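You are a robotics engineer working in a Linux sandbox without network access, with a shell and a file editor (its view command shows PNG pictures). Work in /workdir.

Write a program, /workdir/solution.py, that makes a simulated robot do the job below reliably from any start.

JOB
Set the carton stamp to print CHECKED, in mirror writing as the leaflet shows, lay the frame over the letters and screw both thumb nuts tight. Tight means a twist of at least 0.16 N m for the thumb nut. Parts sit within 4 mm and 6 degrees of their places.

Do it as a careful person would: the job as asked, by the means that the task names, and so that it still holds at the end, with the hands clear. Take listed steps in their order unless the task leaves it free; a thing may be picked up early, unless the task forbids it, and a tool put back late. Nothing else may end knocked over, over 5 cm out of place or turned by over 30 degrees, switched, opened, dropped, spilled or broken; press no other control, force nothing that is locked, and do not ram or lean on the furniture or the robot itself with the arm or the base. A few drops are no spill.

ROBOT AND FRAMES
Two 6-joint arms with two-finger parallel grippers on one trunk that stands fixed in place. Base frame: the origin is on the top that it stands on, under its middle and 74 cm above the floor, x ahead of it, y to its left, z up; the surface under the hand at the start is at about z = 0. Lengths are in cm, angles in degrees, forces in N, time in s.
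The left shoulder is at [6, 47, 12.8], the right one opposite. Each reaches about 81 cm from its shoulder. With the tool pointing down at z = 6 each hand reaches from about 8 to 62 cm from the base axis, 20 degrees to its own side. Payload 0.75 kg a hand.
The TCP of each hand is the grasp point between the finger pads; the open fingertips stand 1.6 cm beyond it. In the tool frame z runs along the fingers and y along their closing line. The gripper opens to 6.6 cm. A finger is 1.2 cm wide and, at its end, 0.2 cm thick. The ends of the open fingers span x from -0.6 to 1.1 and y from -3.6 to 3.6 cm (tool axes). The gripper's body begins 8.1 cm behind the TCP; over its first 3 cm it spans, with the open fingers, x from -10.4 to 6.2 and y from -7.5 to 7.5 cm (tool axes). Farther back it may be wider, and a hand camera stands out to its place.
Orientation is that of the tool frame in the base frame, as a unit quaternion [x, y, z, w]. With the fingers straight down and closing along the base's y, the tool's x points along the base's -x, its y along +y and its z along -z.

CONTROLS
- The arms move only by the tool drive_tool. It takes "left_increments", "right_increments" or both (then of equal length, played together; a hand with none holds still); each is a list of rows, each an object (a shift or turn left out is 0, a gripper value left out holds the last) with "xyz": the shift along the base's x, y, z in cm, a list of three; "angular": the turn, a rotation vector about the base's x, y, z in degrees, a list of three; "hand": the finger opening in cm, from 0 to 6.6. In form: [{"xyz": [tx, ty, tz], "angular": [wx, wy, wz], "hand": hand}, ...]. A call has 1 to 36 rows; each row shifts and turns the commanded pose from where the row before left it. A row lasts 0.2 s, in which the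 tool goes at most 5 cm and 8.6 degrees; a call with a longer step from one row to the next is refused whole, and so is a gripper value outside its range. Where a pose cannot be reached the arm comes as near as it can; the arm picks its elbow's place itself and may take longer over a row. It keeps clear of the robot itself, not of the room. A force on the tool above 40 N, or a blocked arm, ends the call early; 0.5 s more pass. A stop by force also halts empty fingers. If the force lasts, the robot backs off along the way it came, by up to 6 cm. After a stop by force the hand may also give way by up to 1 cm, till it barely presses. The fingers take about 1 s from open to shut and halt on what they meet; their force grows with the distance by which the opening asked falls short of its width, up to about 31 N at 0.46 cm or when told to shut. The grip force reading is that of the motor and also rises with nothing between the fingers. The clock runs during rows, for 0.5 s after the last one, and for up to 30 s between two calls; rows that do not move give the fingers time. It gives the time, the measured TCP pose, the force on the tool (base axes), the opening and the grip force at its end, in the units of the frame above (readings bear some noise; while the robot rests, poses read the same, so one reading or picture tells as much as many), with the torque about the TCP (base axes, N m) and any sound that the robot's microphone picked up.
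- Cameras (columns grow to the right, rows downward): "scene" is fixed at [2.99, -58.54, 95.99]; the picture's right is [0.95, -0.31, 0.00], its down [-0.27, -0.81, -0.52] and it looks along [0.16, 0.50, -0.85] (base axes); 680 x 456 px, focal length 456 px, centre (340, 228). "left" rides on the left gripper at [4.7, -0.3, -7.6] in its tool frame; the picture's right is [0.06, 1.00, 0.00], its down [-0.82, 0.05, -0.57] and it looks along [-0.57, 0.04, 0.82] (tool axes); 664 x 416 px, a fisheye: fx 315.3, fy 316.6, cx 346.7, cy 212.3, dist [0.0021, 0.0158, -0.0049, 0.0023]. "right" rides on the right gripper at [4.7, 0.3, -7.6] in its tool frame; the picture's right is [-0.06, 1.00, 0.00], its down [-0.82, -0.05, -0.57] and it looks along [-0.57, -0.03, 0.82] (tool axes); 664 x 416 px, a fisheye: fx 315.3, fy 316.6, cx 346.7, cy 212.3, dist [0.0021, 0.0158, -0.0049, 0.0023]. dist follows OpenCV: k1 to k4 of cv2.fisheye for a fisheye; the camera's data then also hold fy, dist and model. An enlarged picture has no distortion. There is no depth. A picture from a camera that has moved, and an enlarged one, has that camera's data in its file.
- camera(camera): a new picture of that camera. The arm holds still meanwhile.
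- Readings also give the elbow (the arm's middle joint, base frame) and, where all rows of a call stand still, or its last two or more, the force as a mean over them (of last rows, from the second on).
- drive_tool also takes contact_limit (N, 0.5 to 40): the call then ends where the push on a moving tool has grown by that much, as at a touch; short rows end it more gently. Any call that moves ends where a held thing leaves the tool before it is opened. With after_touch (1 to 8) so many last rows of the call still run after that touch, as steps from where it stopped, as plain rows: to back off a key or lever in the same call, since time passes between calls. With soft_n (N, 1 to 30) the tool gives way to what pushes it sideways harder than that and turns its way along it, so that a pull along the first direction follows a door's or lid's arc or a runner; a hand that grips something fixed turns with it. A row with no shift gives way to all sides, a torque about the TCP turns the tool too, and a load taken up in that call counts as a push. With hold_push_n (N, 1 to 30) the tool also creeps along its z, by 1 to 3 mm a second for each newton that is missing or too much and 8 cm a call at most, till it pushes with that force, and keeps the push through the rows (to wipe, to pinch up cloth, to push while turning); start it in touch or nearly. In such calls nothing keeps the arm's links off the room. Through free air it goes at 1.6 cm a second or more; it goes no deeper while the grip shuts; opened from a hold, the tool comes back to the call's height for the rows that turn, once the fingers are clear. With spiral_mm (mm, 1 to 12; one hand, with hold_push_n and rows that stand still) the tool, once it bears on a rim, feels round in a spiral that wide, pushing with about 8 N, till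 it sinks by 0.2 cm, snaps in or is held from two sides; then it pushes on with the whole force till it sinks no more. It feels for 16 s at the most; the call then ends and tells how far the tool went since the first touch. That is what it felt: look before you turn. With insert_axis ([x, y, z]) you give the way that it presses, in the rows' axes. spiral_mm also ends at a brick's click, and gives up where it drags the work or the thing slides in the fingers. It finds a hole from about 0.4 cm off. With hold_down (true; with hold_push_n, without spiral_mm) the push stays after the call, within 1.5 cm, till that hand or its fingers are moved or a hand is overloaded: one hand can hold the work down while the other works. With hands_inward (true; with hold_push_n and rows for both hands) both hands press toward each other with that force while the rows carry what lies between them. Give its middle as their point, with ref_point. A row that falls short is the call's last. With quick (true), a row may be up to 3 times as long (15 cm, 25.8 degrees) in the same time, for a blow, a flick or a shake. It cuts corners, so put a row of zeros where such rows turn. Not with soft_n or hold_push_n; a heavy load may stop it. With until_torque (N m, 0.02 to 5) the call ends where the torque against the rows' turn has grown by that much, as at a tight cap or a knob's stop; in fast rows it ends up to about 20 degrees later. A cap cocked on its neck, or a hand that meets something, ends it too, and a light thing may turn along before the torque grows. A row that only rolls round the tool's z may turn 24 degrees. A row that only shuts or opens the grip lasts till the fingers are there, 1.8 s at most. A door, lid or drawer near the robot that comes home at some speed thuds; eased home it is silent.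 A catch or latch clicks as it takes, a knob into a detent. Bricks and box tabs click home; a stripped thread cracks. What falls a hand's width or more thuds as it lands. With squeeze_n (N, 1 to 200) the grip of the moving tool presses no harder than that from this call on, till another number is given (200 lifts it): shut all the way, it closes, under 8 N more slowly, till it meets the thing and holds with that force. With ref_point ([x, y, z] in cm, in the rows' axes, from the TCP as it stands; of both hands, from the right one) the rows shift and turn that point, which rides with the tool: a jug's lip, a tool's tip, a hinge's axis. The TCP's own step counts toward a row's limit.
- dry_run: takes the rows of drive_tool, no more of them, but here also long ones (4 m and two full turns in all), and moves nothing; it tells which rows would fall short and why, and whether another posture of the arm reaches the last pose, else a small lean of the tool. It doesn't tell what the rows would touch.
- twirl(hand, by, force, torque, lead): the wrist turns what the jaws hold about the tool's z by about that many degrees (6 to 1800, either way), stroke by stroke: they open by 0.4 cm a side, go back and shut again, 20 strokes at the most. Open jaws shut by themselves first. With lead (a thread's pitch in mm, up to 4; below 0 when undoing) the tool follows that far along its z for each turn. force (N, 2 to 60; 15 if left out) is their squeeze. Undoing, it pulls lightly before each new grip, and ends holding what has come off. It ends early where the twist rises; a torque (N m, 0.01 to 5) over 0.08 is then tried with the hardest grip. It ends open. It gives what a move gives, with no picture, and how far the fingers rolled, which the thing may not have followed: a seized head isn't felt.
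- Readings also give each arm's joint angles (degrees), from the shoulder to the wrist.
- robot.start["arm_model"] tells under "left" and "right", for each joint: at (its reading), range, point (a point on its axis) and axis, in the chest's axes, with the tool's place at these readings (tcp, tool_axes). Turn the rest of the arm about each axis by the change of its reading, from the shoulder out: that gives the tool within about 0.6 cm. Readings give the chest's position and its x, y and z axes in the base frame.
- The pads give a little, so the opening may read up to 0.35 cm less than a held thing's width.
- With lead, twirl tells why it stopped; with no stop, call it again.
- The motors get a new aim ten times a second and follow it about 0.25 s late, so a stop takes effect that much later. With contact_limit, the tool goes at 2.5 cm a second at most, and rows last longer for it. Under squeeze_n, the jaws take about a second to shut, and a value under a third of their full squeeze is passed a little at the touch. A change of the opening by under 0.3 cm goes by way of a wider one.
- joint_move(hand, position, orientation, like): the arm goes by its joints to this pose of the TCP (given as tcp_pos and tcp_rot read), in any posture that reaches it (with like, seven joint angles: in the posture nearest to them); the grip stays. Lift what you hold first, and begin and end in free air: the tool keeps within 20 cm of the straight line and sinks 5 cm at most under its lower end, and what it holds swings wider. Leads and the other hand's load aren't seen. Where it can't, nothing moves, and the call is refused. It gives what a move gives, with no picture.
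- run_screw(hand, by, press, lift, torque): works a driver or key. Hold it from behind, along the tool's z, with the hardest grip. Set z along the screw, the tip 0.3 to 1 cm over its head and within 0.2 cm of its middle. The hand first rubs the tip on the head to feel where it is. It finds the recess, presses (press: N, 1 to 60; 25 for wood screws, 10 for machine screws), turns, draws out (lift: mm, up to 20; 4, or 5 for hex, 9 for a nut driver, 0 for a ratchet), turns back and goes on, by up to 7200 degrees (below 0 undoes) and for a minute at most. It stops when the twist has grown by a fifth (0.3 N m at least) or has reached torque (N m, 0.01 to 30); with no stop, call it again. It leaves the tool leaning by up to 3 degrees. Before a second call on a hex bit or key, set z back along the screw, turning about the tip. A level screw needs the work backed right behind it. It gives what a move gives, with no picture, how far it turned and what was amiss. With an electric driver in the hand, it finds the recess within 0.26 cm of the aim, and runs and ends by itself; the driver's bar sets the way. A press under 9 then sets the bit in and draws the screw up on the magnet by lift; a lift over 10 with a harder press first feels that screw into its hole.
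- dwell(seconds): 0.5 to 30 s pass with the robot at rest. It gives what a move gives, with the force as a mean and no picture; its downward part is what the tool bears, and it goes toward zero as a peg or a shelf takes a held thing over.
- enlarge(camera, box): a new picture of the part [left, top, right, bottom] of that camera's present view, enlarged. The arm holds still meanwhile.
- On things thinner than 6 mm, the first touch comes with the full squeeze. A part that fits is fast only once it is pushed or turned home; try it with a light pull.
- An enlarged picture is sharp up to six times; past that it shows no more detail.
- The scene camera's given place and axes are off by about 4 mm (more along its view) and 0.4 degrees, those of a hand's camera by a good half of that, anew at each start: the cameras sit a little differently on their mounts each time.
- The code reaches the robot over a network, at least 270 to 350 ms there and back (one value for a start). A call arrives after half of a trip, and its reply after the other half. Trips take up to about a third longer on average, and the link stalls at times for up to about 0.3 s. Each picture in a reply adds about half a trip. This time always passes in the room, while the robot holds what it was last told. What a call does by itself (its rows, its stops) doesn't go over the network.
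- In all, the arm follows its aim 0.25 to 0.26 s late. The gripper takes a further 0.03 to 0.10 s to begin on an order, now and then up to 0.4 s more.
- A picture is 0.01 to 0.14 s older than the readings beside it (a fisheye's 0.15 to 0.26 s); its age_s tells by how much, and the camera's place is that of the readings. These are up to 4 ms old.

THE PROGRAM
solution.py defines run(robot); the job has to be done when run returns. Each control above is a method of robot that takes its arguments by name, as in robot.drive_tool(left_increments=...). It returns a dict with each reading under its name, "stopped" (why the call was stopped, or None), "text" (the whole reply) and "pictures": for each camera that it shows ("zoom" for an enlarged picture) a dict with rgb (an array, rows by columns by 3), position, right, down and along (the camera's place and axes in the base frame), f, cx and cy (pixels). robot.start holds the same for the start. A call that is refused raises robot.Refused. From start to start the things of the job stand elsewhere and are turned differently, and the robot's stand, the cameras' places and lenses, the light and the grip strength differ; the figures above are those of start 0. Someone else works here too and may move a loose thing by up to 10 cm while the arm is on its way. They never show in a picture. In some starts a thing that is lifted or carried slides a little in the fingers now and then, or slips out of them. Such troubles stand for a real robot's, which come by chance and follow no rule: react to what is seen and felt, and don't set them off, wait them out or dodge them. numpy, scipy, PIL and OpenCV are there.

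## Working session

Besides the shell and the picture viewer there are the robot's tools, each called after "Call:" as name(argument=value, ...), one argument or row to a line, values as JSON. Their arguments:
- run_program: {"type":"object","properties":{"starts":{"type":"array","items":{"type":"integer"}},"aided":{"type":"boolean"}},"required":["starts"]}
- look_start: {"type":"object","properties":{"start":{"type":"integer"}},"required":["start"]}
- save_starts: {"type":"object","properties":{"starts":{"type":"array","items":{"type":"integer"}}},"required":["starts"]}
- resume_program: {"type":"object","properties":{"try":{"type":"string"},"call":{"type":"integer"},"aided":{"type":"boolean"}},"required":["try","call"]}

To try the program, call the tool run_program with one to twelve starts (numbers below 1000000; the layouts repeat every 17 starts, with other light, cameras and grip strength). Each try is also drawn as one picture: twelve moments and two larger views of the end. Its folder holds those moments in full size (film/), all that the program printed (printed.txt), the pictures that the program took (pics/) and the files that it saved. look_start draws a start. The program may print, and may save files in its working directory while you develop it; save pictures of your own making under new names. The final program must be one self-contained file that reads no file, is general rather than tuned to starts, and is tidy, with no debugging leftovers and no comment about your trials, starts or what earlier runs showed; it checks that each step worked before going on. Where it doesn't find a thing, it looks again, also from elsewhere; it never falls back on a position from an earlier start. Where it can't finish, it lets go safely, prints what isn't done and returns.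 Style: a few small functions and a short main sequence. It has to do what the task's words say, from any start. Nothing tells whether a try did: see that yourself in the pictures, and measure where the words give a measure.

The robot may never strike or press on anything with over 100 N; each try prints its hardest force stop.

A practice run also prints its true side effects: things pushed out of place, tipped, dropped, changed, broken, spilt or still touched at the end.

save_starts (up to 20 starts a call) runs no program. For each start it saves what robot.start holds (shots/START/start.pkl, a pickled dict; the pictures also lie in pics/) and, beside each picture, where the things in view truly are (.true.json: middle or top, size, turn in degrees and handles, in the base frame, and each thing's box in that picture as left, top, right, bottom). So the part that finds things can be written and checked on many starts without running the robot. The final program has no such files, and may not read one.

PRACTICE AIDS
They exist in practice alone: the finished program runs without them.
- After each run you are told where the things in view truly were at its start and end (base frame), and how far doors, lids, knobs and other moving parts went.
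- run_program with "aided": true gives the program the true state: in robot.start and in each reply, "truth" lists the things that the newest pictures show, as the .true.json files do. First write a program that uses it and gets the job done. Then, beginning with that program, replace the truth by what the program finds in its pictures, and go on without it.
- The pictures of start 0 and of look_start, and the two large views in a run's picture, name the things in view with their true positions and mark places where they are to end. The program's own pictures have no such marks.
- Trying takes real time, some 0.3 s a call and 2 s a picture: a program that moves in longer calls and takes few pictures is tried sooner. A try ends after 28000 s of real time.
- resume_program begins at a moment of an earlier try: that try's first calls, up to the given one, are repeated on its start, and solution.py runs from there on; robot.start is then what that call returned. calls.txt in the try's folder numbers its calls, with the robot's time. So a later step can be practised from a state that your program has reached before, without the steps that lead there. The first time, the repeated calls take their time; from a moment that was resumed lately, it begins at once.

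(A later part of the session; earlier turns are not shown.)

```bash
cd /workdir && ls && wc -l src/*.py && cat src/e_scene.py
```

```text
a1.py
a2.py
blk0.pkl
blockfit.pkl
build.py
calls.py
crop.py
dev.py
drop.py
e.py
e1.txt
e2.txt
ed.py
err10.pkl
err13.pkl
ex1.py
ex2.py
ex3.py
ex4.py
ex5.py
exlib.py
g1.py
g2.py
g3.py
g4.py
g5.py
g6.py
g7.py
geo.py
ins.py
kin.py
lib.py
mem.txt
mont.py
nuts.py
o1.txt
o2.txt
pics
prof
rl.py
runs
shots
slips.py
solution.py
src
src_016
src_018
src_020
stampfit.pkl
start0
sv.py
sv.sh
t1.py
t10.py
t11.py
t12.py
t13.py
t14.py
t15.py
t16.py
t17.py
t18.py
t19.py
t2.py
t20.py
t21.py
t22.py
t23.py
t24.py
t25.py
t26.py
t27.py
t28.py
t29.py
t3.py
t30.py
t31.py
t32.py
t4.py
t5.py
t6.py
t7.py
t8.py
t9.py
tr.sh
traced.txt
truth.py
v
viz.py
vw.py
x1.py
x2.py
x3.py
x4.py
   89 src/a_geometry.py
  128 src/b_shapes.py
  141 src/c_view.py
  275 src/d_arm.py
  272 src/e_scene.py
  122 src/f_plan.py
  284 src/g_job.py
 1311 total
# ------------------------------------------------------------------ finding the things

UPRIGHT = (0, 0, 0)
LYING = ((0, 90, 0), (0, -90, 0), (102, 0, 0), (-102, 0, 0), (180, 0, 0))
SIDES = {"left": 1, "right": -1}
# Places (x, y on the arm's own side, heading) from which a hand surveys the table, and others for a second look.
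STATIONS = ([(22, 6, 0), (37, 9, 0), (45, 24, 0), (30, 24, 0), (15, 22, 0), (1, 22, 0)],
            [(8, 6, 60), (28, 4, 90), (40, 14, 120), (44, 36, 0), (27, 38, 0), (9, 26, 150)])
# What gives things away: their shapes (none: upright letters), a colour, its least share, and its patches' height and area.
CLUES = (([FRAME], BLUE, 0.5, 1.9, (25, 260)), ([], BLUE, 0.12, 2.7, (0.3, 5)), ([NUT], GOLD, 0.4, 0.8, (2, 14)),
         (LETTERS, WHITE, 0.6, 1.8, (2, 25)), (LETTERS, BLUE, 0.12, 1.5, (0.15, 5)))


def resting(shape, at, turn, yaw):
    """The shape's pose when it rests on the point at, turned over by turn and then about the vertical."""
    T = pose(turn=(0, 0, yaw)) @ pose(turn=turn)
    return pose(at - UP * (shape.points @ T[2, :3]).min()) @ T


def plan_view(view, colour, middle, steps):
    """A level square of points about middle, and the share of the colour at each."""
    points = np.stack(np.broadcast_arrays(steps, steps[:, None], 0), -1) + middle
    return points, view.read(points, np.full(len(steps), colour))


def blobs(view, colour, level, height, areas):
    """Middles of the patches of this colour, taken to lie at that height, with an area (cm2) in the given range."""
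    steps = np.arange(-0.9, 0.9, 0.006) * (view.eye[2] - height)
    points, shares = plan_view(view, colour, np.r_[view.eye[:2], height], steps)
    _, _, stats, middles = cv2.connectedComponentsWithStats(cv2.morphologyEx(np.uint8(shares > level), cv2.MORPH_CLOSE, np.ones((3, 3))))
    return [points[int(row + 0.5), int(column + 0.5)] for size, (column, row) in zip(stats[1:, 4], middles[1:])
            if areas[0] < size * (steps[1] - steps[0]) ** 2 < areas[1]]


@functools.cache
def template(block, yaw):
    points = np.stack(np.broadcast_arrays(np.arange(-16, 17) / 10, np.arange(-16, 17)[:, None] / 10, 1.3), -1)
    return cv2.GaussianBlur(np.float32(block.colour_at(apply(pose(turn=(0, 0, -yaw)), points)) == BLUE), (0, 0), 0.7)


def read_letter(view, top):
    """The upright block whose letter best matches the picture about the point top; its share is how well it does."""
    points, blue = plan_view(view, BLUE, top, np.arange(-26, 27) / 10)
    tries = []
    for block, yaw in itertools.product(LETTERS, range(0, 360, 6)):
        _, match, _, (column, row) = cv2.minMaxLoc(cv2.matchTemplate(np.nan_to_num(blue), template(block, yaw), cv2.TM_CCOEFF_NORMED))
        tries.append((match, block, pose(points[row + 16, column + 16] - block.half * UP, (0, 0, yaw))))
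    match, block, T = max(tries, key=lambda t: t[0])
    found = fit(view, block, T, T, spread(1, 1, 0.5, 3, 3, 8), 0.3)
    return found._replace(share=match * (found.blue > 0.45))


def attitudes(shape):
    """The ways in which the shape usually lies and all other ways, as turns, and the headings to try with each."""
    if shape is FRAME:
        return [UPRIGHT], grid(range(-60, 61, 30), range(-60, 61, 15), [0]), range(0, 180, 5)
    if shape is NUT:
        return [UPRIGHT], grid((22, 45, 67, 90), [0], [0]), range(0, 360, 20)
    return LYING, [(*turn, 0) for tilt in range(25, 160, 26) for turn in ring(tilt, corners=10)], range(0, 360, 15)


def recognise(view, at, shape, floor, plausible):
    """The best plausible fit of the shape, lying in any way at the height floor, on the line of sight through at."""
    (*stages, yaws), reach, best = attitudes(shape), 3.5 if shape is FRAME else 1.5, NO_FIT
    for turns, tilt, handicap in zip(stages, (3, 15), (0, 0.08)):
        poses = [resting(shape, floor * UP, turn, yaw) for turn in turns for yaw in yaws]
        for T in poses:
            T[:3, 3] = view.eye + (at - view.eye) * (T[2, 3] - view.eye[2]) / (at[2] - view.eye[2])
        ranked = search([view], shape, [T for T in poses if shape is not FRAME or abs(T[:3, 2] @ unit(at - view.eye)) > 0.3], reach, reach / 7)
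        for T in [T for score, T in ranked[:4 + len(poses) // 40] if score > 0.2]:
            found = fit(view, shape, T, T, spread(1, 1, 0.7, tilt, tilt, 12), 0.3 * reach)
            if found.share - handicap > best.share and found.seen > 0.7 and plausible(found.pose):
                best = found._replace(share=found.share - handicap)
        if best.share > 0.8:
            break
    return best


def refit(view, shape, T):
    """Fit a shape that was last seen in the pose T."""
    reach, round_ = 2.0 if shape is FRAME else 1.4, shape is NUT and abs(T[2, 2]) > 0.9
    start = search([view], shape, [nudge(T, np.r_[np.zeros(5), yaw]) for yaw in ((0,) if round_ else range(-12, 13, 3))], reach, reach / 10)[0][1]
    return fit(view, shape, start, start, spread(1, 1, 0.7, 4, 4, 1 if round_ else 8), 0.4)


def upright(T):
    return T[2, 2] > 0.9


class Scene:
    """What is known of the table: the stamp, the leaflet, the loose things and the things already in place."""

    def __init__(self, robot):
        self.robot, self.alignment = robot, Alignment()
        self.arms = [Arm(robot, side, self.alignment) for side in ("right", "left")]
        self.views, self.loose, self.placed = [], [], []
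        self.leaflet = self.frame_rest = self.busy = None

    @property
    def stamp(self):
        return self.alignment.stamp

    @property
    def landmark(self):
        names = [thing.shape.name for thing in self.placed]
        return stamp_shape(sum(name in BLOCKS for name in names), FRAME.name in names)

    def use(self, arm):
        """Park the other arm before this one works."""
        if self.busy not in (None, arm):
            self.busy.travel(pose((24, 42 * SIDES[self.busy.side], 26)) @ POINT_DOWN, settle=0)
        self.busy = arm
        return arm

    def tour(self, stations):
        views = []
        for arm in self.arms:
            arm.open(6.6)
            looks = []
            for x, y, yaw in stations:
                self.use(arm).travel(pose((x, y * SIDES[arm.side], 31), (0, 0, -yaw * SIDES[arm.side])) @ POINT_DOWN, settle=0)
                looks.append(arm.look())
            if not self.views:
                arm.calibrate(looks)
            views += [HandView(arm, view.lens, view.reading) for view in looks]
        return views

    def survey(self, stations):
        views = self.tour(stations)
        self.views = (self.views + views)[-24:]
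        if self.alignment.first_stamp is None:
            views = self.views
            if not self.find_stamp():
                return False
            self.find_leaflet()
        self.scan(views)
        return True

    def find_stamp(self):
        tries = [(*search([view], stamp_shape(), [pose(at, (0, 0, yaw)) for yaw in range(-180, 0, 5)], 2, 0.4)[0], view)
                 for view in self.views for at in blobs(view, WOOD, 0.5, STAMP_TOP, (25, 80))]
        for score, T, view in sorted(tries, key=lambda t: -t[0])[:3]:
            self.alignment.first_stamp = T
            if score > 0.3 and self.sight_stamp(view, 1.5):
                for other in sorted(self.views, key=lambda v: norm(v.eye - T[:3, 3])):
                    self.sight_stamp(other.refresh(), 3)
                return True
        self.alignment.first_stamp = None
        return False

    def sight_stamp(self, view, reach):
        """Bring the hand's place and the stamp's into agreement."""
        for thing in self.placed:
            if thing.shape is NUT:
                view.hide(apply(self.stamp, thing.hull(0.1)))
        return self.alignment.measure(view, self.landmark, self.stamp, (0.02, 0.02, 0.02, 0.1, 0.1, 0.1), reach) is not None

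    def find_leaflet(self):
        views = [view.refresh() for view in self.views if view.eye[0] > 20]
        poses = [resting(LEAFLET, np.array([x, y, 0]), (63, 0, 0), yaw) for x, y, yaw in grid((48, 64), (-24, -8, 8), range(-118, -60, 7))]
        _, T = search(views, LEAFLET, poses, 8, 1.15)[0]
        _, self.leaflet = search(views, LEAFLET, [nudge(T, np.r_[np.zeros(5), yaw]) for yaw in range(-6, 7, 2)], 2, 0.5)[0]

    def fixtures(self):
        """Boxes (pose, half sizes, rounding) of what stands fast: the stamp in its stand, the leaflet and the robot's own feet."""
        foot = raised(self.stamp, -STAMP_TOP)
        boxes = [(foot, half, 0) for half in ((12.1, 3.6, 8.3), (11.5, 2.8, STAMP_TOP), (12.5, 4.3, 0.4), (14.8, 1.2, 0.8))]
        boxes += [(self.stamp @ pose(T[:3, 3] / [1, 1, 2]), (0, 0, 0.7), STUD_RADIUS) for T in NUT_PLACES]
        boxes += [(self.leaflet @ pose((0, 0, -2)), (21.3, 15, 2.3), 0), (pose(), (0, 0, 1.5), 4.6), (pose((0, 0, 4), (0, -25, 0)), (0, 0, 60), 2.6)]
        return boxes + [(pose(arm.shoulder * [1, 1, 0]), (0, 0, 12), 8) for arm in self.arms]

    def obstacles(self, but=None):
        things = [(thing.pose, thing.shape.half + (thing.shape is FRAME) * np.array([0, 1.4, 0]), 0) for thing in self.loose if thing is not but]
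        return self.fixtures() + things + [(self.stamp @ thing.pose, thing.shape.half, 0) for thing in self.placed]

    def missing(self, shapes):
        """Those of these shapes that the job needs more of than are known."""
        known = collections.Counter(thing.shape for thing in self.loose + self.placed)
        return [shape for shape in collections.Counter(PARTS) - known if shape in shapes]

    def vacant(self, T):
        """Whether the middle of a thing can be at T, beside all that is known."""
        boxes = [box for box in self.obstacles() if not box[2] == STUD_RADIUS]
        return clearance(T[None, :3, 3], boxes) > 0.15 and T[2, 3] > -0.8

    def patches(self, views, colour, level, height, areas):
        """Patches of a colour that nothing known accounts for: for each place, the nearest three as (view, point, floor)."""
        seeds, fixtures, top = [], self.fixtures(), [(self.stamp, (12, 3.4, 3), 0)]
        hulls = [thing.hull(0.4) for thing in self.loose] + [apply(self.stamp, thing.hull()) for thing in self.placed if thing.shape is not FRAME]
        for view in views:
            rest = HandView(view.arm, view.lens, view.reading)
            for hull in hulls + [apply(self.stamp, part) for part in STAMP_METAL] * (colour == WHITE):
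                rest.hide(hull)
            for at in blobs(rest, colour, level, height, areas):
                if -10 < at[0] < 66 and abs(at[1]) < 58 and clearance(np.linspace(at, view.eye, 60), fixtures[-5 * (areas[0] > 20):]) > 0:
                    seeds.append((view, at, 0.8 * (areas[0] > 20)))
            seeds += [(view, at, STAMP_TOP) for at in blobs(rest, colour, level, STAMP_TOP + height, areas) if clearance(at[None], top) == 0]
        seeds.sort(key=lambda seed: norm(seed[1] - seed[0].eye))
        while seeds:
            at, reach = seeds[0][1], np.sqrt(areas[1]).clip(2.5, 7)
            group, seeds = ([seed for seed in seeds if (norm(seed[1] - at) < reach) == same] for same in (True, False))
            yield group[:3]

    def scan(self, views):
        """Add the loose things that these pictures show and that are not yet known."""
        views = [view.refresh() for view in views]
        for shapes, *look in CLUES:
            for group in self.patches(views, *look):
                best = NO_FIT
                for (view, at, floor), shape in itertools.product(group, self.missing(shapes) if shapes else [None]):
                    if best.share < 0.85:
                        found = recognise(view, at, shape, floor, self.vacant) if shape else read_letter(view, at)
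                        best = found if found.share > best.share and found.seen > 0.7 and self.vacant(found.pose) else best
                if best.share > (0.6 if shapes else 0.72):
                    self.loose.append(Thing(best.shape, best.pose))

    def identify(self, view, thing):
        """The best fit for a thing in a picture from close by; it may have toppled, or be another letter than was thought."""
        guesses, block = [thing], thing.shape in LETTERS
        if block and not thing.sure:
            read = read_letter(view, thing.at + UP * (1.35 if upright(thing.pose) else 2.7 - thing.at[2]))
            if read.share > 0.8:
                guesses = [read] if upright(thing.pose) else [read, thing]
        fits = [refit(view, guess.shape, guess.pose) for guess in guesses]
        fits = [found for found in fits if not (block and upright(found.pose) and found.blue < 0.7)]
        if not any(found.share > 0.75 or found.blue > 0.85 for found in fits):
            floor = apply(thing.pose, thing.shape.points)[:, 2].min()
            fits += [recognise(view, thing.at, shape, floor, lambda T: True) for shape in {thing.shape, *self.missing(LETTERS * block)}]
        return max(fits, key=lambda found: found.share, default=NO_FIT)

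    def inspect(self, arm, thing):
        """Measure a loose thing from close by. If it isn't there as expected, take stock of what is."""
        view = arm.look(thing.hull(1.2 if upright(thing.pose) else 1.8))
        found = self.identify(view, thing)
        if found.share < 0.55:
            self.loose = [other for other in self.loose if other is not thing and (other.sure or norm(other.at - thing.at) > 4)]
            self.scan([arm.look()])
            raise Trouble(f"the {thing.shape.name} is not where it was seen")
        T = found.pose @ pose(turn=(180 * (found.shape is NUT and found.pose[:3, 2] @ thing.pose[:3, 2] < -0.5), 0, 0))
        tilt = tipping(T[:3, 2], UP)
        levelled = self.alignment.measure(view, found.shape, nudge(T, np.r_[0, 0, 0, tilt]), (3, 3, 3, 0.3, 0.3, 30)) if norm(tilt) < 4 else None
        thing.shape, thing.pose, thing.sure = found.shape, T if levelled is None else levelled, upright(T)

    def look_around(self, at):
        """Look at this part of the table from two sides."""
        arm = self.use(min(self.arms, key=lambda arm: norm(at - arm.shoulder) - 15 * (arm is self.busy)))
        arm.open(6.6)
        out, views = (at - arm.shoulder) * [1, 1, 0], []
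        for turn in (-45, 45):
            tool = pose(arm.shoulder * [1, 1, 0] + unit(out) * np.clip(norm(out) - 3, 22, 48) + 25 * UP, (0, 0, heading(out) + turn)) @ POINT_DOWN
            if clearance(apply(tool, BODY), self.fixtures()) > 2:
                arm.travel(tool, settle=0)
                views.append(arm.look())
        self.scan(views)


def bare(views, at, unseen):
    """Whether each point of the table about at shows as wood in one of the views; hidden points count as unseen."""
    points = np.array([(*point, 0) for radius in (1, 2, 3) for point in ring(radius)]) + at
    wood = [np.nan_to_num(view.read(points[None], np.array([WOOD]))[0], nan=unseen) for view in views]
    return np.max(wood, axis=0).min() > 0.5


def clearance(points, boxes):
    """How far the points stay from the boxes."""
    least = np.inf
    for T, half, rounding in boxes:
        out = np.maximum(abs((points - T[:3, 3]) @ T[:3, :3]) - half, 0)
        least = min(least, np.sqrt((out * out).sum(1).min()) - rounding)
    return least
```

```bash
cd /workdir && cat src/a_geometry.py src/b_shapes.py
```

```text
"""Set the carton stamp to print CHECKED, lay the frame over the letters and screw both thumb nuts tight.

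Lengths are in cm and angles in degrees. A pose is a 4 x 4 matrix; a small motion is a 6-vector (shift, turn).
The arm's readings are off by some degrees, so each fit is made by measuring both parts with the hand camera.
"""
import collections
import contextlib
import functools
import itertools

import cv2
import numpy as np
from scipy.spatial.transform import Rotation

inv = np.linalg.inv
norm = np.linalg.norm


class Trouble(Exception):
    """A step has not worked."""


# ------------------------------------------------------------------ geometry

def pose(at=(0, 0, 0), turn=(0, 0, 0)):
    T = np.eye(4)
    T[:3, :3] = cv2.Rodrigues(np.radians(np.array(turn, float)))[0]
    T[:3, 3] = at
    return T


def nudge(T, motion):
    """T shifted, and turned about its own origin, in the base's axes."""
    out = pose(T[:3, 3] + motion[:3], motion[3:])
    out[:3, :3] = out[:3, :3] @ T[:3, :3]
    return out


def gap(A, B):
    """The motion that takes A to B."""
    return np.r_[B[:3, 3] - A[:3, 3], Rotation.from_matrix(B[:3, :3] @ A[:3, :3].T).as_rotvec(degrees=True)]


def raised(T, height):
    return pose((0, 0, height)) @ T


def apply(T, points):
    return points @ T[:3, :3].T + T[:3, 3]


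def unit(v):
    return v / (norm(v, axis=-1, keepdims=True) + 1e-12)


def tipping(a, b):
    """The shortest turn that takes the direction a to b."""
    axis = np.cross(a, b)
    return unit(axis) * np.degrees(np.arctan2(norm(axis), np.dot(a, b)))


def spread(*sigmas):
    return np.diag(np.square(sigmas))


def wrap(angle):
    return (angle + 180) % 360 - 180


def heading(v):
    return np.degrees(np.arctan2(v[1], v[0]))


def grid(*axes):
    return np.array(list(itertools.product(*axes)), float)


def box(x, y):
    return [(x, y), (-x, y), (-x, -y), (x, -y)]


def ring(radius, x=0.0, corners=16):
    return [(x + radius * np.cos(a), radius * np.sin(a)) for a in np.arange(corners) * 2 * np.pi / corners]


def mirrored(half):
    return half + [(x, -y) for x, y in half[::-1] if y]


# ------------------------------------------------------------------ what the things look like

# CREASE and RIM are edges that show only as a change of brightness or of hue, either way.
BLUE, WHITE, GOLD, WOOD, DARK, CREASE, RIM = range(7)
UP = np.array([0.0, 0.0, 1.0])


class Shape:
    """Coloured prisms (colour, z0, z1, outline, *holes) inside a box of the given half sizes.

    The edges are sampled at the given step; slop tells how far they may appear from their true places.
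    The prisms in blank have no edges of their own and only hide others."""
    CELL = 0.04

    def __init__(self, name, half, step, slop, *prisms, blank=()):
        self.name, self.half, self.slop, self.prisms, self.solids, edges = name, np.array(half, float), slop, prisms, [], []
        for number, (colour, z0, z1, *rings) in enumerate((*prisms, *blank)):
            rings = [np.array(r, np.float32) for r in rings]
            mask = np.zeros(np.int32(2 * self.half[1::-1] / self.CELL) + 9, np.uint8)
            cv2.fillPoly(mask, [np.int32(16 * self.cells(r)) for r in rings], 1, shift=4)
            self.solids.append((colour, z0, z1, mask))
            for k, r in enumerate(rings if number < len(prisms) else ()):
                r = r if (cv2.contourArea(r, True) > 0) == (k == 0) else r[::-1]
                sides = unit(np.cross(np.c_[np.roll(r, -1, 0) - r, 0 * r[:, 0]], UP))
                for a, b, side, before in zip(r, np.roll(r, -1, 0), sides, np.roll(sides, 1, 0)):
                    for p, q, other in (((*a, z1), (*b, z1), UP), ((*a, z0), (*b, z0), -UP), ((*a, z0), (*a, z1), before)):
                        p, q = np.array(p), np.array(q)
                        count = round(norm(q - p) / step + 0.2)
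                        edges += [(*(p + (q - p) * (i + 0.5) / count), *unit(q - p), *side, *other, colour) for i in range(count)]
        edges = np.array(edges)
        inner = edges[:, :3] + 0.08 * (edges[:, 9:12] - edges[:, 6:9])
        edges = edges[(self.colour_at(inner) != edges[:, 12]) | (edges[:, 11] == 0)]
        self.points, self.along, self.face1, self.face2 = np.split(edges[:, :12], 4, 1)
        self.colours = edges[:, 12].astype(int)
        self.corners = grid(*[(-h, h) for h in self.half])
        self.parts = [self.corners + 0.08 * np.sign(self.corners)]

    def cells(self, points):
        return (points[..., :2] + self.half[:2]) / self.CELL + 4

    def colour_at(self, points):
        column, row = np.moveaxis(np.rint(self.cells(points)).astype(int), -1, 0)
        found = np.full(row.shape, -1)
        for colour, z0, z1, mask in self.solids:
            inside = mask[row.clip(0, len(mask) - 1), column.clip(0, mask.shape[1] - 1)] > 0
            found[inside & (z0 < points[..., 2]) & (points[..., 2] < z1)] = colour
        return found

    def outline(self, T, eye, most=2000, creases=False):
        """Points where a colour of the shape ends as seen from eye, their outward normals and the colour.

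        With creases, all edges of white and golden parts are given, as creases and rims."""
        rays = unit(self.points - apply(inv(T), eye))
        facing = np.array([(rays * face).sum(1) < 0 for face in (self.face1, self.face2)]).sum(0)
        colours = np.array([BLUE, CREASE, RIM, WOOD, DARK])[self.colours] if creases else self.colours
        sharp = (colours >= CREASE) & ((self.face1 * self.face2).sum(1) < 0.5)
        keep = np.flatnonzero((facing == 1) | (facing == 2) & sharp)
        keep = keep[::len(keep) // most + 1]
        points, rays, colours = self.points[keep], rays[keep], colours[keep]
        normals = unit(np.cross(rays, self.along[keep]))
        outward = (self.face1 + self.face2)[keep]
        normals *= np.copysign(1, (normals * outward).sum(1))[:, None]
        depths = np.arange(-3, 3, 0.1)
        beside = points + 0.07 * np.where((colours >= CREASE)[:, None], outward, normals)
        met = self.colour_at(beside[:, None] + depths[:, None] * rays[:, None])
        seen = ~((met == colours[:, None]) | (met >= 0) & (depths < -0.15)).any(1)
        return apply(T, points[seen]), normals[seen] @ T[:3, :3].T, colours[seen]


def letter_block(name, half_width, *glyph):
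    return Shape(name, (half_width, 1.8, 1.35), 0.1, 0.015, (WHITE, -1.35, -0.84, box(half_width, 1.8)),
                 (WHITE, -0.84, 1.06, box(half_width, 1.39)), (BLUE, 1.14, 1.355, *glyph))


BLOCKS = {block.name: block for block in (
    letter_block("D", 0.975, mirrored([(0.83, 1.15), (0.2, 1.15), (-0.16, 1.12), (-0.47, 0.95), (-0.69, 0.67), (-0.79, 0.35), (-0.82, 0)]),
                 mirrored([(0.45, 0.77), (0.15, 0.77), (-0.06, 0.74), (-0.27, 0.6), (-0.4, 0.33), (-0.43, 0)])),
    letter_block("E", 0.82, [(0.68, 1.15), (-0.62, 1.15), (-0.62, 0.78), (0.33, 0.78), (0.33, 0.21), (-0.55, 0.21), (-0.55, -0.17),
                             (0.33, -0.17), (0.33, -0.78), (-0.67, -0.78), (-0.67, -1.15), (0.68, -1.15)]),
    letter_block("K", 0.93, [(0.79, 1.15), (0.43, 1.15), (0.43, 0.11), (-0.32, 1.15), (-0.73, 1.15), (-0.02, 0.17), (-0.79, -1.15),
                             (-0.37, -1.15), (0.21, -0.11), (0.43, -0.32), (0.43, -1.15), (0.79, -1.15)]),
    letter_block("C", 0.885, [(-0.73, 0.54), (-0.59, 0.87), (-0.36, 1.09), (-0.05, 1.16), (0.29, 1.1), (0.58, 0.85), (0.72, 0.44), (0.76, 0),
                              (0.72, -0.44), (0.58, -0.85), (0.29, -1.1), (-0.05, -1.16), (-0.36, -1.09), (-0.6, -0.85), (-0.74, -0.51),
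                              (-0.46, -0.35), (-0.31, -0.67), (-0.05, -0.8), (0.22, -0.7), (0.38, -0.38), (0.42, 0), (0.38, 0.38),
                              (0.22, 0.7), (-0.05, 0.8), (-0.29, 0.68), (-0.44, 0.42)]),
    letter_block("H", 1.02, mirrored([(0.88, 1.15), (0.44, 1.15), (0.44, 0.185), (-0.44, 0.185), (-0.44, 1.15), (-0.88, 1.15)])),
    letter_block("A", 1.06, [(0.23, 1.15), (-0.23, 1.15), (-0.93, -1.15), (-0.54, -1.15), (-0.37, -0.56), (0.37, -0.56), (0.54, -1.15), (0.93, -1.15)],
                 [(0, 0.76), (-0.3, -0.19), (0.3, -0.19)]))}
LETTERS = list(BLOCKS.values())
NUT = Shape("nut", (1.25, 1.25, 0.6), 0.1, 0.03, (GOLD, -0.6, 0.6, ring(1.225, corners=32), ring(0.33)))
FRAME = Shape("frame", (11.2, 2.6, 0.2), 0.15, 0.02, (BLUE, -0.2, 0.2, box(11.2, 2.6), box(6.65, 1.53), ring(0.35, 9.95), ring(0.35, -9.95)))
FRAME.parts = [side * grid(x, y, (-0.25, 0.25)) for x, y in (((-11.3, 11.3), (1.47, 2.68)), ((6.6, 11.3), (-2.68, 2.68))) for side in (1, -1)]
WORD = "CHECKED"
STAMP_TOP, CHANNEL_END, CHANNEL_DEPTH, STUD, STUD_RADIUS = 9.1, 6.53, 0.6, 9.95, 0.3
STAMP_METAL = [side * grid(x, y, (0, 0)) - [0, 0, 0.9] * grid((1, 1), (1, 1), (0, 1)) for x, y in (((-12, 12), (1.6, 3.2)), ((6.2, 12), (-3.2, 3.2))) for side in (1, -1)]
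# The things' places, counted from the middle of the stamp's face. The word is set from its last letter on.
TYPE = [BLOCKS[letter] for letter in reversed(WORD)]
LETTER_PLACES = [pose((2 * sum(before.half[0] for before in TYPE[:k]) + block.half[0] - CHANNEL_END, 0, block.half[2] - CHANNEL_DEPTH))
                 for k, block in enumerate(TYPE)]
FRAME_PLACE, NUT_PLACES = pose((0, 0, 0.2)), [pose((x, 0, 1.0)) for x in (STUD, -STUD)]
PARTS = [*TYPE, FRAME, NUT, NUT]
LEAFLET = Shape("leaflet", (21, 14.85, 0.1), 1.0, 0.2, (WHITE, -0.05, 0.05, box(21, 14.85)))
FINGER_END = 1.6
TIP = np.array([(0.75, 3.3), (0.75, 3.5), (0.17, 5.48), (-1.9, 4.2), (-0.22, 3.3)])
OPEN_TIPS = Shape("fingertips", (2, 6, 0.1), 0.05, 0.02, (DARK, -0.02, 0.02, TIP), (DARK, -0.02, 0.02, TIP * [1, -1]))

# The gripper in its tool frame: one shut finger as a stack of rectangles (z, x0, x1, y0, y1), and the body.
SECTIONS = np.array([(1.65, -0.3, 0.85, -0.05, 0.3), (-4.5, -3.2, 2.2, 0.35, 2.8), (-7.2, -3.2, 3, 0.8, 4.5)])
FINGER = np.concatenate([grid((x0, (x0 + x1) / 2, x1), (y0, y1), [z]) for z, x0, x1, y0, y1
                         in np.r_[np.linspace(*SECTIONS[:2], 10), np.linspace(*SECTIONS[1:], 4)[1:]]])
BODY = np.concatenate([grid(np.linspace(-10.4, -3, 6), (-3.5, 0, 3.5), [-8.1]), grid((-3.2, 0, 3.2), np.linspace(-7.5, 7.5, 11), (-7.2, -10)),
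                       grid((4, 6.2), (-2, 0, 2), [-6.8]), grid([-11.5], (-3, 0, 3), (-9, -11, -13)), grid((-5, 5), (-5, 5), (-12, -16, -20, -24))])


@functools.cache
def stamp_shape(letters=0, framed=False):
    """The stamp's face with so many letters in it. The last letter has play, so it is no landmark."""
    face = (BLUE, 0, 0.4, *FRAME.prisms[0][3:]) if framed else (WHITE, -0.06, -0.02, box(11.5, 2.8), box(6.55, 1.89))
    glyphs = [(BLUE, 1.89, 2.105, *[np.add(r, T[:2, 3]) for r in block.prisms[2][3:]]) for block, T in zip(TYPE[:-1][:letters], LETTER_PLACES)]
    half = CHANNEL_END if letters == len(TYPE) else sum(block.half[0] for block in TYPE[:letters])
    row = [(WHITE, -0.6, top, np.add(box(half + 0.05, y), (half - CHANNEL_END, 0))) for top, y in ((-0.01, 1.88), (1.81, 1.39))]
    return Shape("stamp", (11.5, 2.8, 2.2), 0.15, 0.035, face, *glyphs, blank=row if letters else ())


def fingers(opening):
    return [(FINGER + [0, opening / 2, 0]) * [1, side, 1] for side in (1, -1)]
```

```bash
cd /workdir && cat src/c_view.py
```

```text
# ------------------------------------------------------------------ pictures

# share: how much of the visible outline lies on edges; blue: the same for its blue part; seen: how much of it is in view.
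Fit = collections.namedtuple("Fit", "shape pose covariance share blue seen")
NO_FIT = Fit(None, None, None, 0, 0, 0)


def ramp(value, zero, one):
    return np.clip((value - zero) / (one - zero), 0, 1)


def camera_pose(picture):
    T = pose(picture["position"])
    T[:3, :3] = Rotation.from_matrix(np.stack([picture[k] for k in ("right", "down", "along")], 1)).as_matrix()
    return T


def project(lens, camera, points):
    x, y, z = np.moveaxis(np.float32(apply(inv(camera), points)), -1, 0)
    if lens.get("model") == "fisheye":
        r = np.hypot(x, y) + 1e-9
        angle = np.arctan2(r, z)
        scale = angle * np.polyval([*lens["dist"][::-1], 1], np.minimum(angle * angle, 2)) / r
    else:
        scale = 1 / np.maximum(z, 0.5)
    return np.float32(np.stack([x * scale * lens["f"] + lens["cx"] - 0.5, y * scale * lens.get("fy", lens["f"]) + lens["cy"] - 0.5], -1))


def tones(rgb):
    """How much redder than blue each pixel is, and how bright."""
    smooth = cv2.GaussianBlur(rgb.astype(np.float32), (0, 0), 0.8) + 4
    return np.log(smooth[..., 0] / smooth[..., 2]), smooth.mean(-1)


def table_tone(rgb):
    warmth, light = tones(rgb)
    lit = light > 0.6 * np.percentile(light, 85)
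    wood = lit & (abs(warmth - np.percentile(warmth[lit], 80)) < 0.15)
    return np.median(warmth[wood]), np.median(light[wood])


class View:
    """A picture split into the things' colours, and the pose of its camera. Hidden pixels are NaN."""

    def __init__(self, picture, camera, table):
        self.lens, self.camera, self.screen = picture, camera, None
        warmth, light = tones(picture["rgb"])
        warmth, light = warmth - table[0], light / table[1]
        pale, gold = ramp(warmth, -0.08, -0.36), ramp(warmth, 0.35, 0.8)
        blue, shade = ramp(warmth, -0.52, -1.0) * ramp(light, 0.03, 0.06), -np.log(light + 0.2)
        self.maps = np.float32([blue, pale * ramp(light, 0.2, 0.7), gold, (1 - pale - gold) * ramp(light, 0.2, 0.35), shade, shade, warmth])

    @property
    def eye(self):
        return self.camera[:3, 3]

    def project(self, points):
        return project(self.lens, self.camera, points)

    def hide(self, points, fill=np.nan):
        mask = np.zeros(self.maps.shape[1:], np.uint8)
        cv2.fillConvexPoly(mask, cv2.convexHull(np.int32(self.project(points))), 1)
        self.maps[:, mask > 0] = fill

    def outline(self, shape, T, **options):
        """The shape's outline, but for what lies behind the screen, a (shape, pose) in the foreground."""
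        points, normals, colours = shape.outline(T, self.eye, **options)
        if self.screen is None:
            return points, normals, colours
        rays = points[:, None] + np.arange(0.15, 4, 0.15)[:, None] * unit(self.eye - points)[:, None]
        seen = (self.screen[0].colour_at(apply(inv(self.screen[1]), rays)) < 0).all(1)
        return points[seen], normals[seen], colours[seen]

    def read(self, points, colours):
        """The share of its colour at each row of points."""
        pixels, values = self.project(points), np.zeros(points.shape[:2], np.float32)
        for colour in set(colours):
            values[colours == colour] = cv2.remap(self.maps[colour], pixels[colours == colour], None, cv2.INTER_LINEAR, borderValue=np.nan)
        return values


def search(views, shape, poses, reach, step):
    """Slide each pose over the table; gives (contrast along the outline, pose) at the best shift of each."""
    shifts = grid(*[np.arange(-reach, reach + step / 2, step)] * 2, [0])
    found = []
    for T in poses:
        total, seen, count = 0, 0, 0
        for view in views:
            points, normals, colours = view.outline(shape, T, most=400 if shape.name == "stamp" else 150)
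            inner, outer = (view.read((points + side * 0.7 * step * normals)[:, None] + shifts, colours) for side in (-1, 1))
            total, seen, count = total + np.nansum(inner - outer, 0), seen + np.isfinite(inner - outer).sum(0), len(points)
        score = total / (0.6 * seen + 0.4 * np.maximum(seen, min(count, 150)) + 1e-6)
        found.append((score.max(), pose(shifts[score.argmax()]) @ T))
    return sorted(found, key=lambda f: -f[0])


def edge_offsets(view, points, normals, colours, reach):
    """How far outside each point its colour ends, the size of a pixel there, and the edge's strength (NaN if hidden)."""
    pixel = norm(points - view.eye, axis=1) / view.lens["f"]
    step = np.maximum(reach / 10, 0.6 * pixel)
    ticks = np.arange(-12.5, 13)
    profile = view.read(points[:, None] + (ticks * step[:, None])[..., None] * normals[:, None], colours)
    fall = np.nan_to_num(profile[:, :-1] - profile[:, 1:])
    fall = np.where((colours >= CREASE)[:, None], abs(fall), fall.clip(0))
    windows = np.lib.stride_tricks.sliding_window_view(fall, 5, 1)
    best = (windows @ [1, 2, 3, 2, 1] * np.exp(-(np.arange(-10, 11) / 11) ** 2)).argmax(1)
    window = windows[np.arange(len(points)), best]
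    offsets = (best - 10 + window @ np.arange(-2, 3) / (window.sum(1) + 1e-6)) * step
    return offsets, pixel, window.sum(1) + 0 * profile[:, 9:17].sum(1)


def fit(view, shape, start, expected, doubt, reach):
    """Pull the shape's outline onto the picture's edges, against the covariance doubt of the expected pose."""
    T, prior = start, inv(doubt)
    for k, reach in enumerate(reach * np.array([1, 0.7, 0.5, 0.4, 0.35, 0.3, 0.25, 0.15])):
        points, normals, colours = view.outline(shape, T, creases=k > 2 and shape.name != "stamp")
        if k <= 2 and shape in LETTERS and (colours == BLUE).sum() > 60:
            points, normals, colours = (a[colours == BLUE] for a in (points, normals, colours))
        offsets, pixel, strength = edge_offsets(view, points, normals, colours, reach)
        noise = shape.slop + 0.8 * pixel
        slopes = np.c_[normals, np.radians(np.cross(points - T[:3, 3], normals))]
        motion, error = np.zeros(6), gap(T, expected)
        for width in (0.6, 0.3, 0.2, 0.15):
            misses = (offsets - slopes @ motion) / np.maximum(width * reach, noise)
            weights = np.nan_to_num(ramp(strength, 0.08, 0.35)) / (1 + misses ** 2) ** 1.5 / noise ** 2 * 30 / max(len(points), 30)
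            covariance = inv(prior + slopes.T * weights @ slopes)
            motion = covariance @ (prior @ error + slopes.T * weights @ offsets)
        T = nudge(T, motion)
    seen, met = np.isfinite(strength), (strength > 0.12) & (abs(offsets) < 2 * noise)
    return Fit(shape, T, covariance, met.sum() / (seen.sum() + 10), (met & (colours == BLUE)).sum() / ((seen & (colours == BLUE)).sum() + 10), seen.mean())


def locate(view, shape, expected, doubt, reach):
    """Fit the shape where it is expected and, if that isn't convincing, at the likeliest place within reach."""
    found = fit(view, shape, expected, expected, doubt, 0.3)
    if found.share < 0.9 and reach:
        start = search([view], shape, [nudge(expected, np.r_[np.zeros(5), yaw * reach]) for yaw in (-2, -1, 0, 1, 2)], reach, reach / 7)[0][1]
        found = max(found, fit(view, shape, start, expected, doubt, 0.3 + 0.2 * reach), key=lambda f: f.share - 0.03 * (f is not found))
    return found
```

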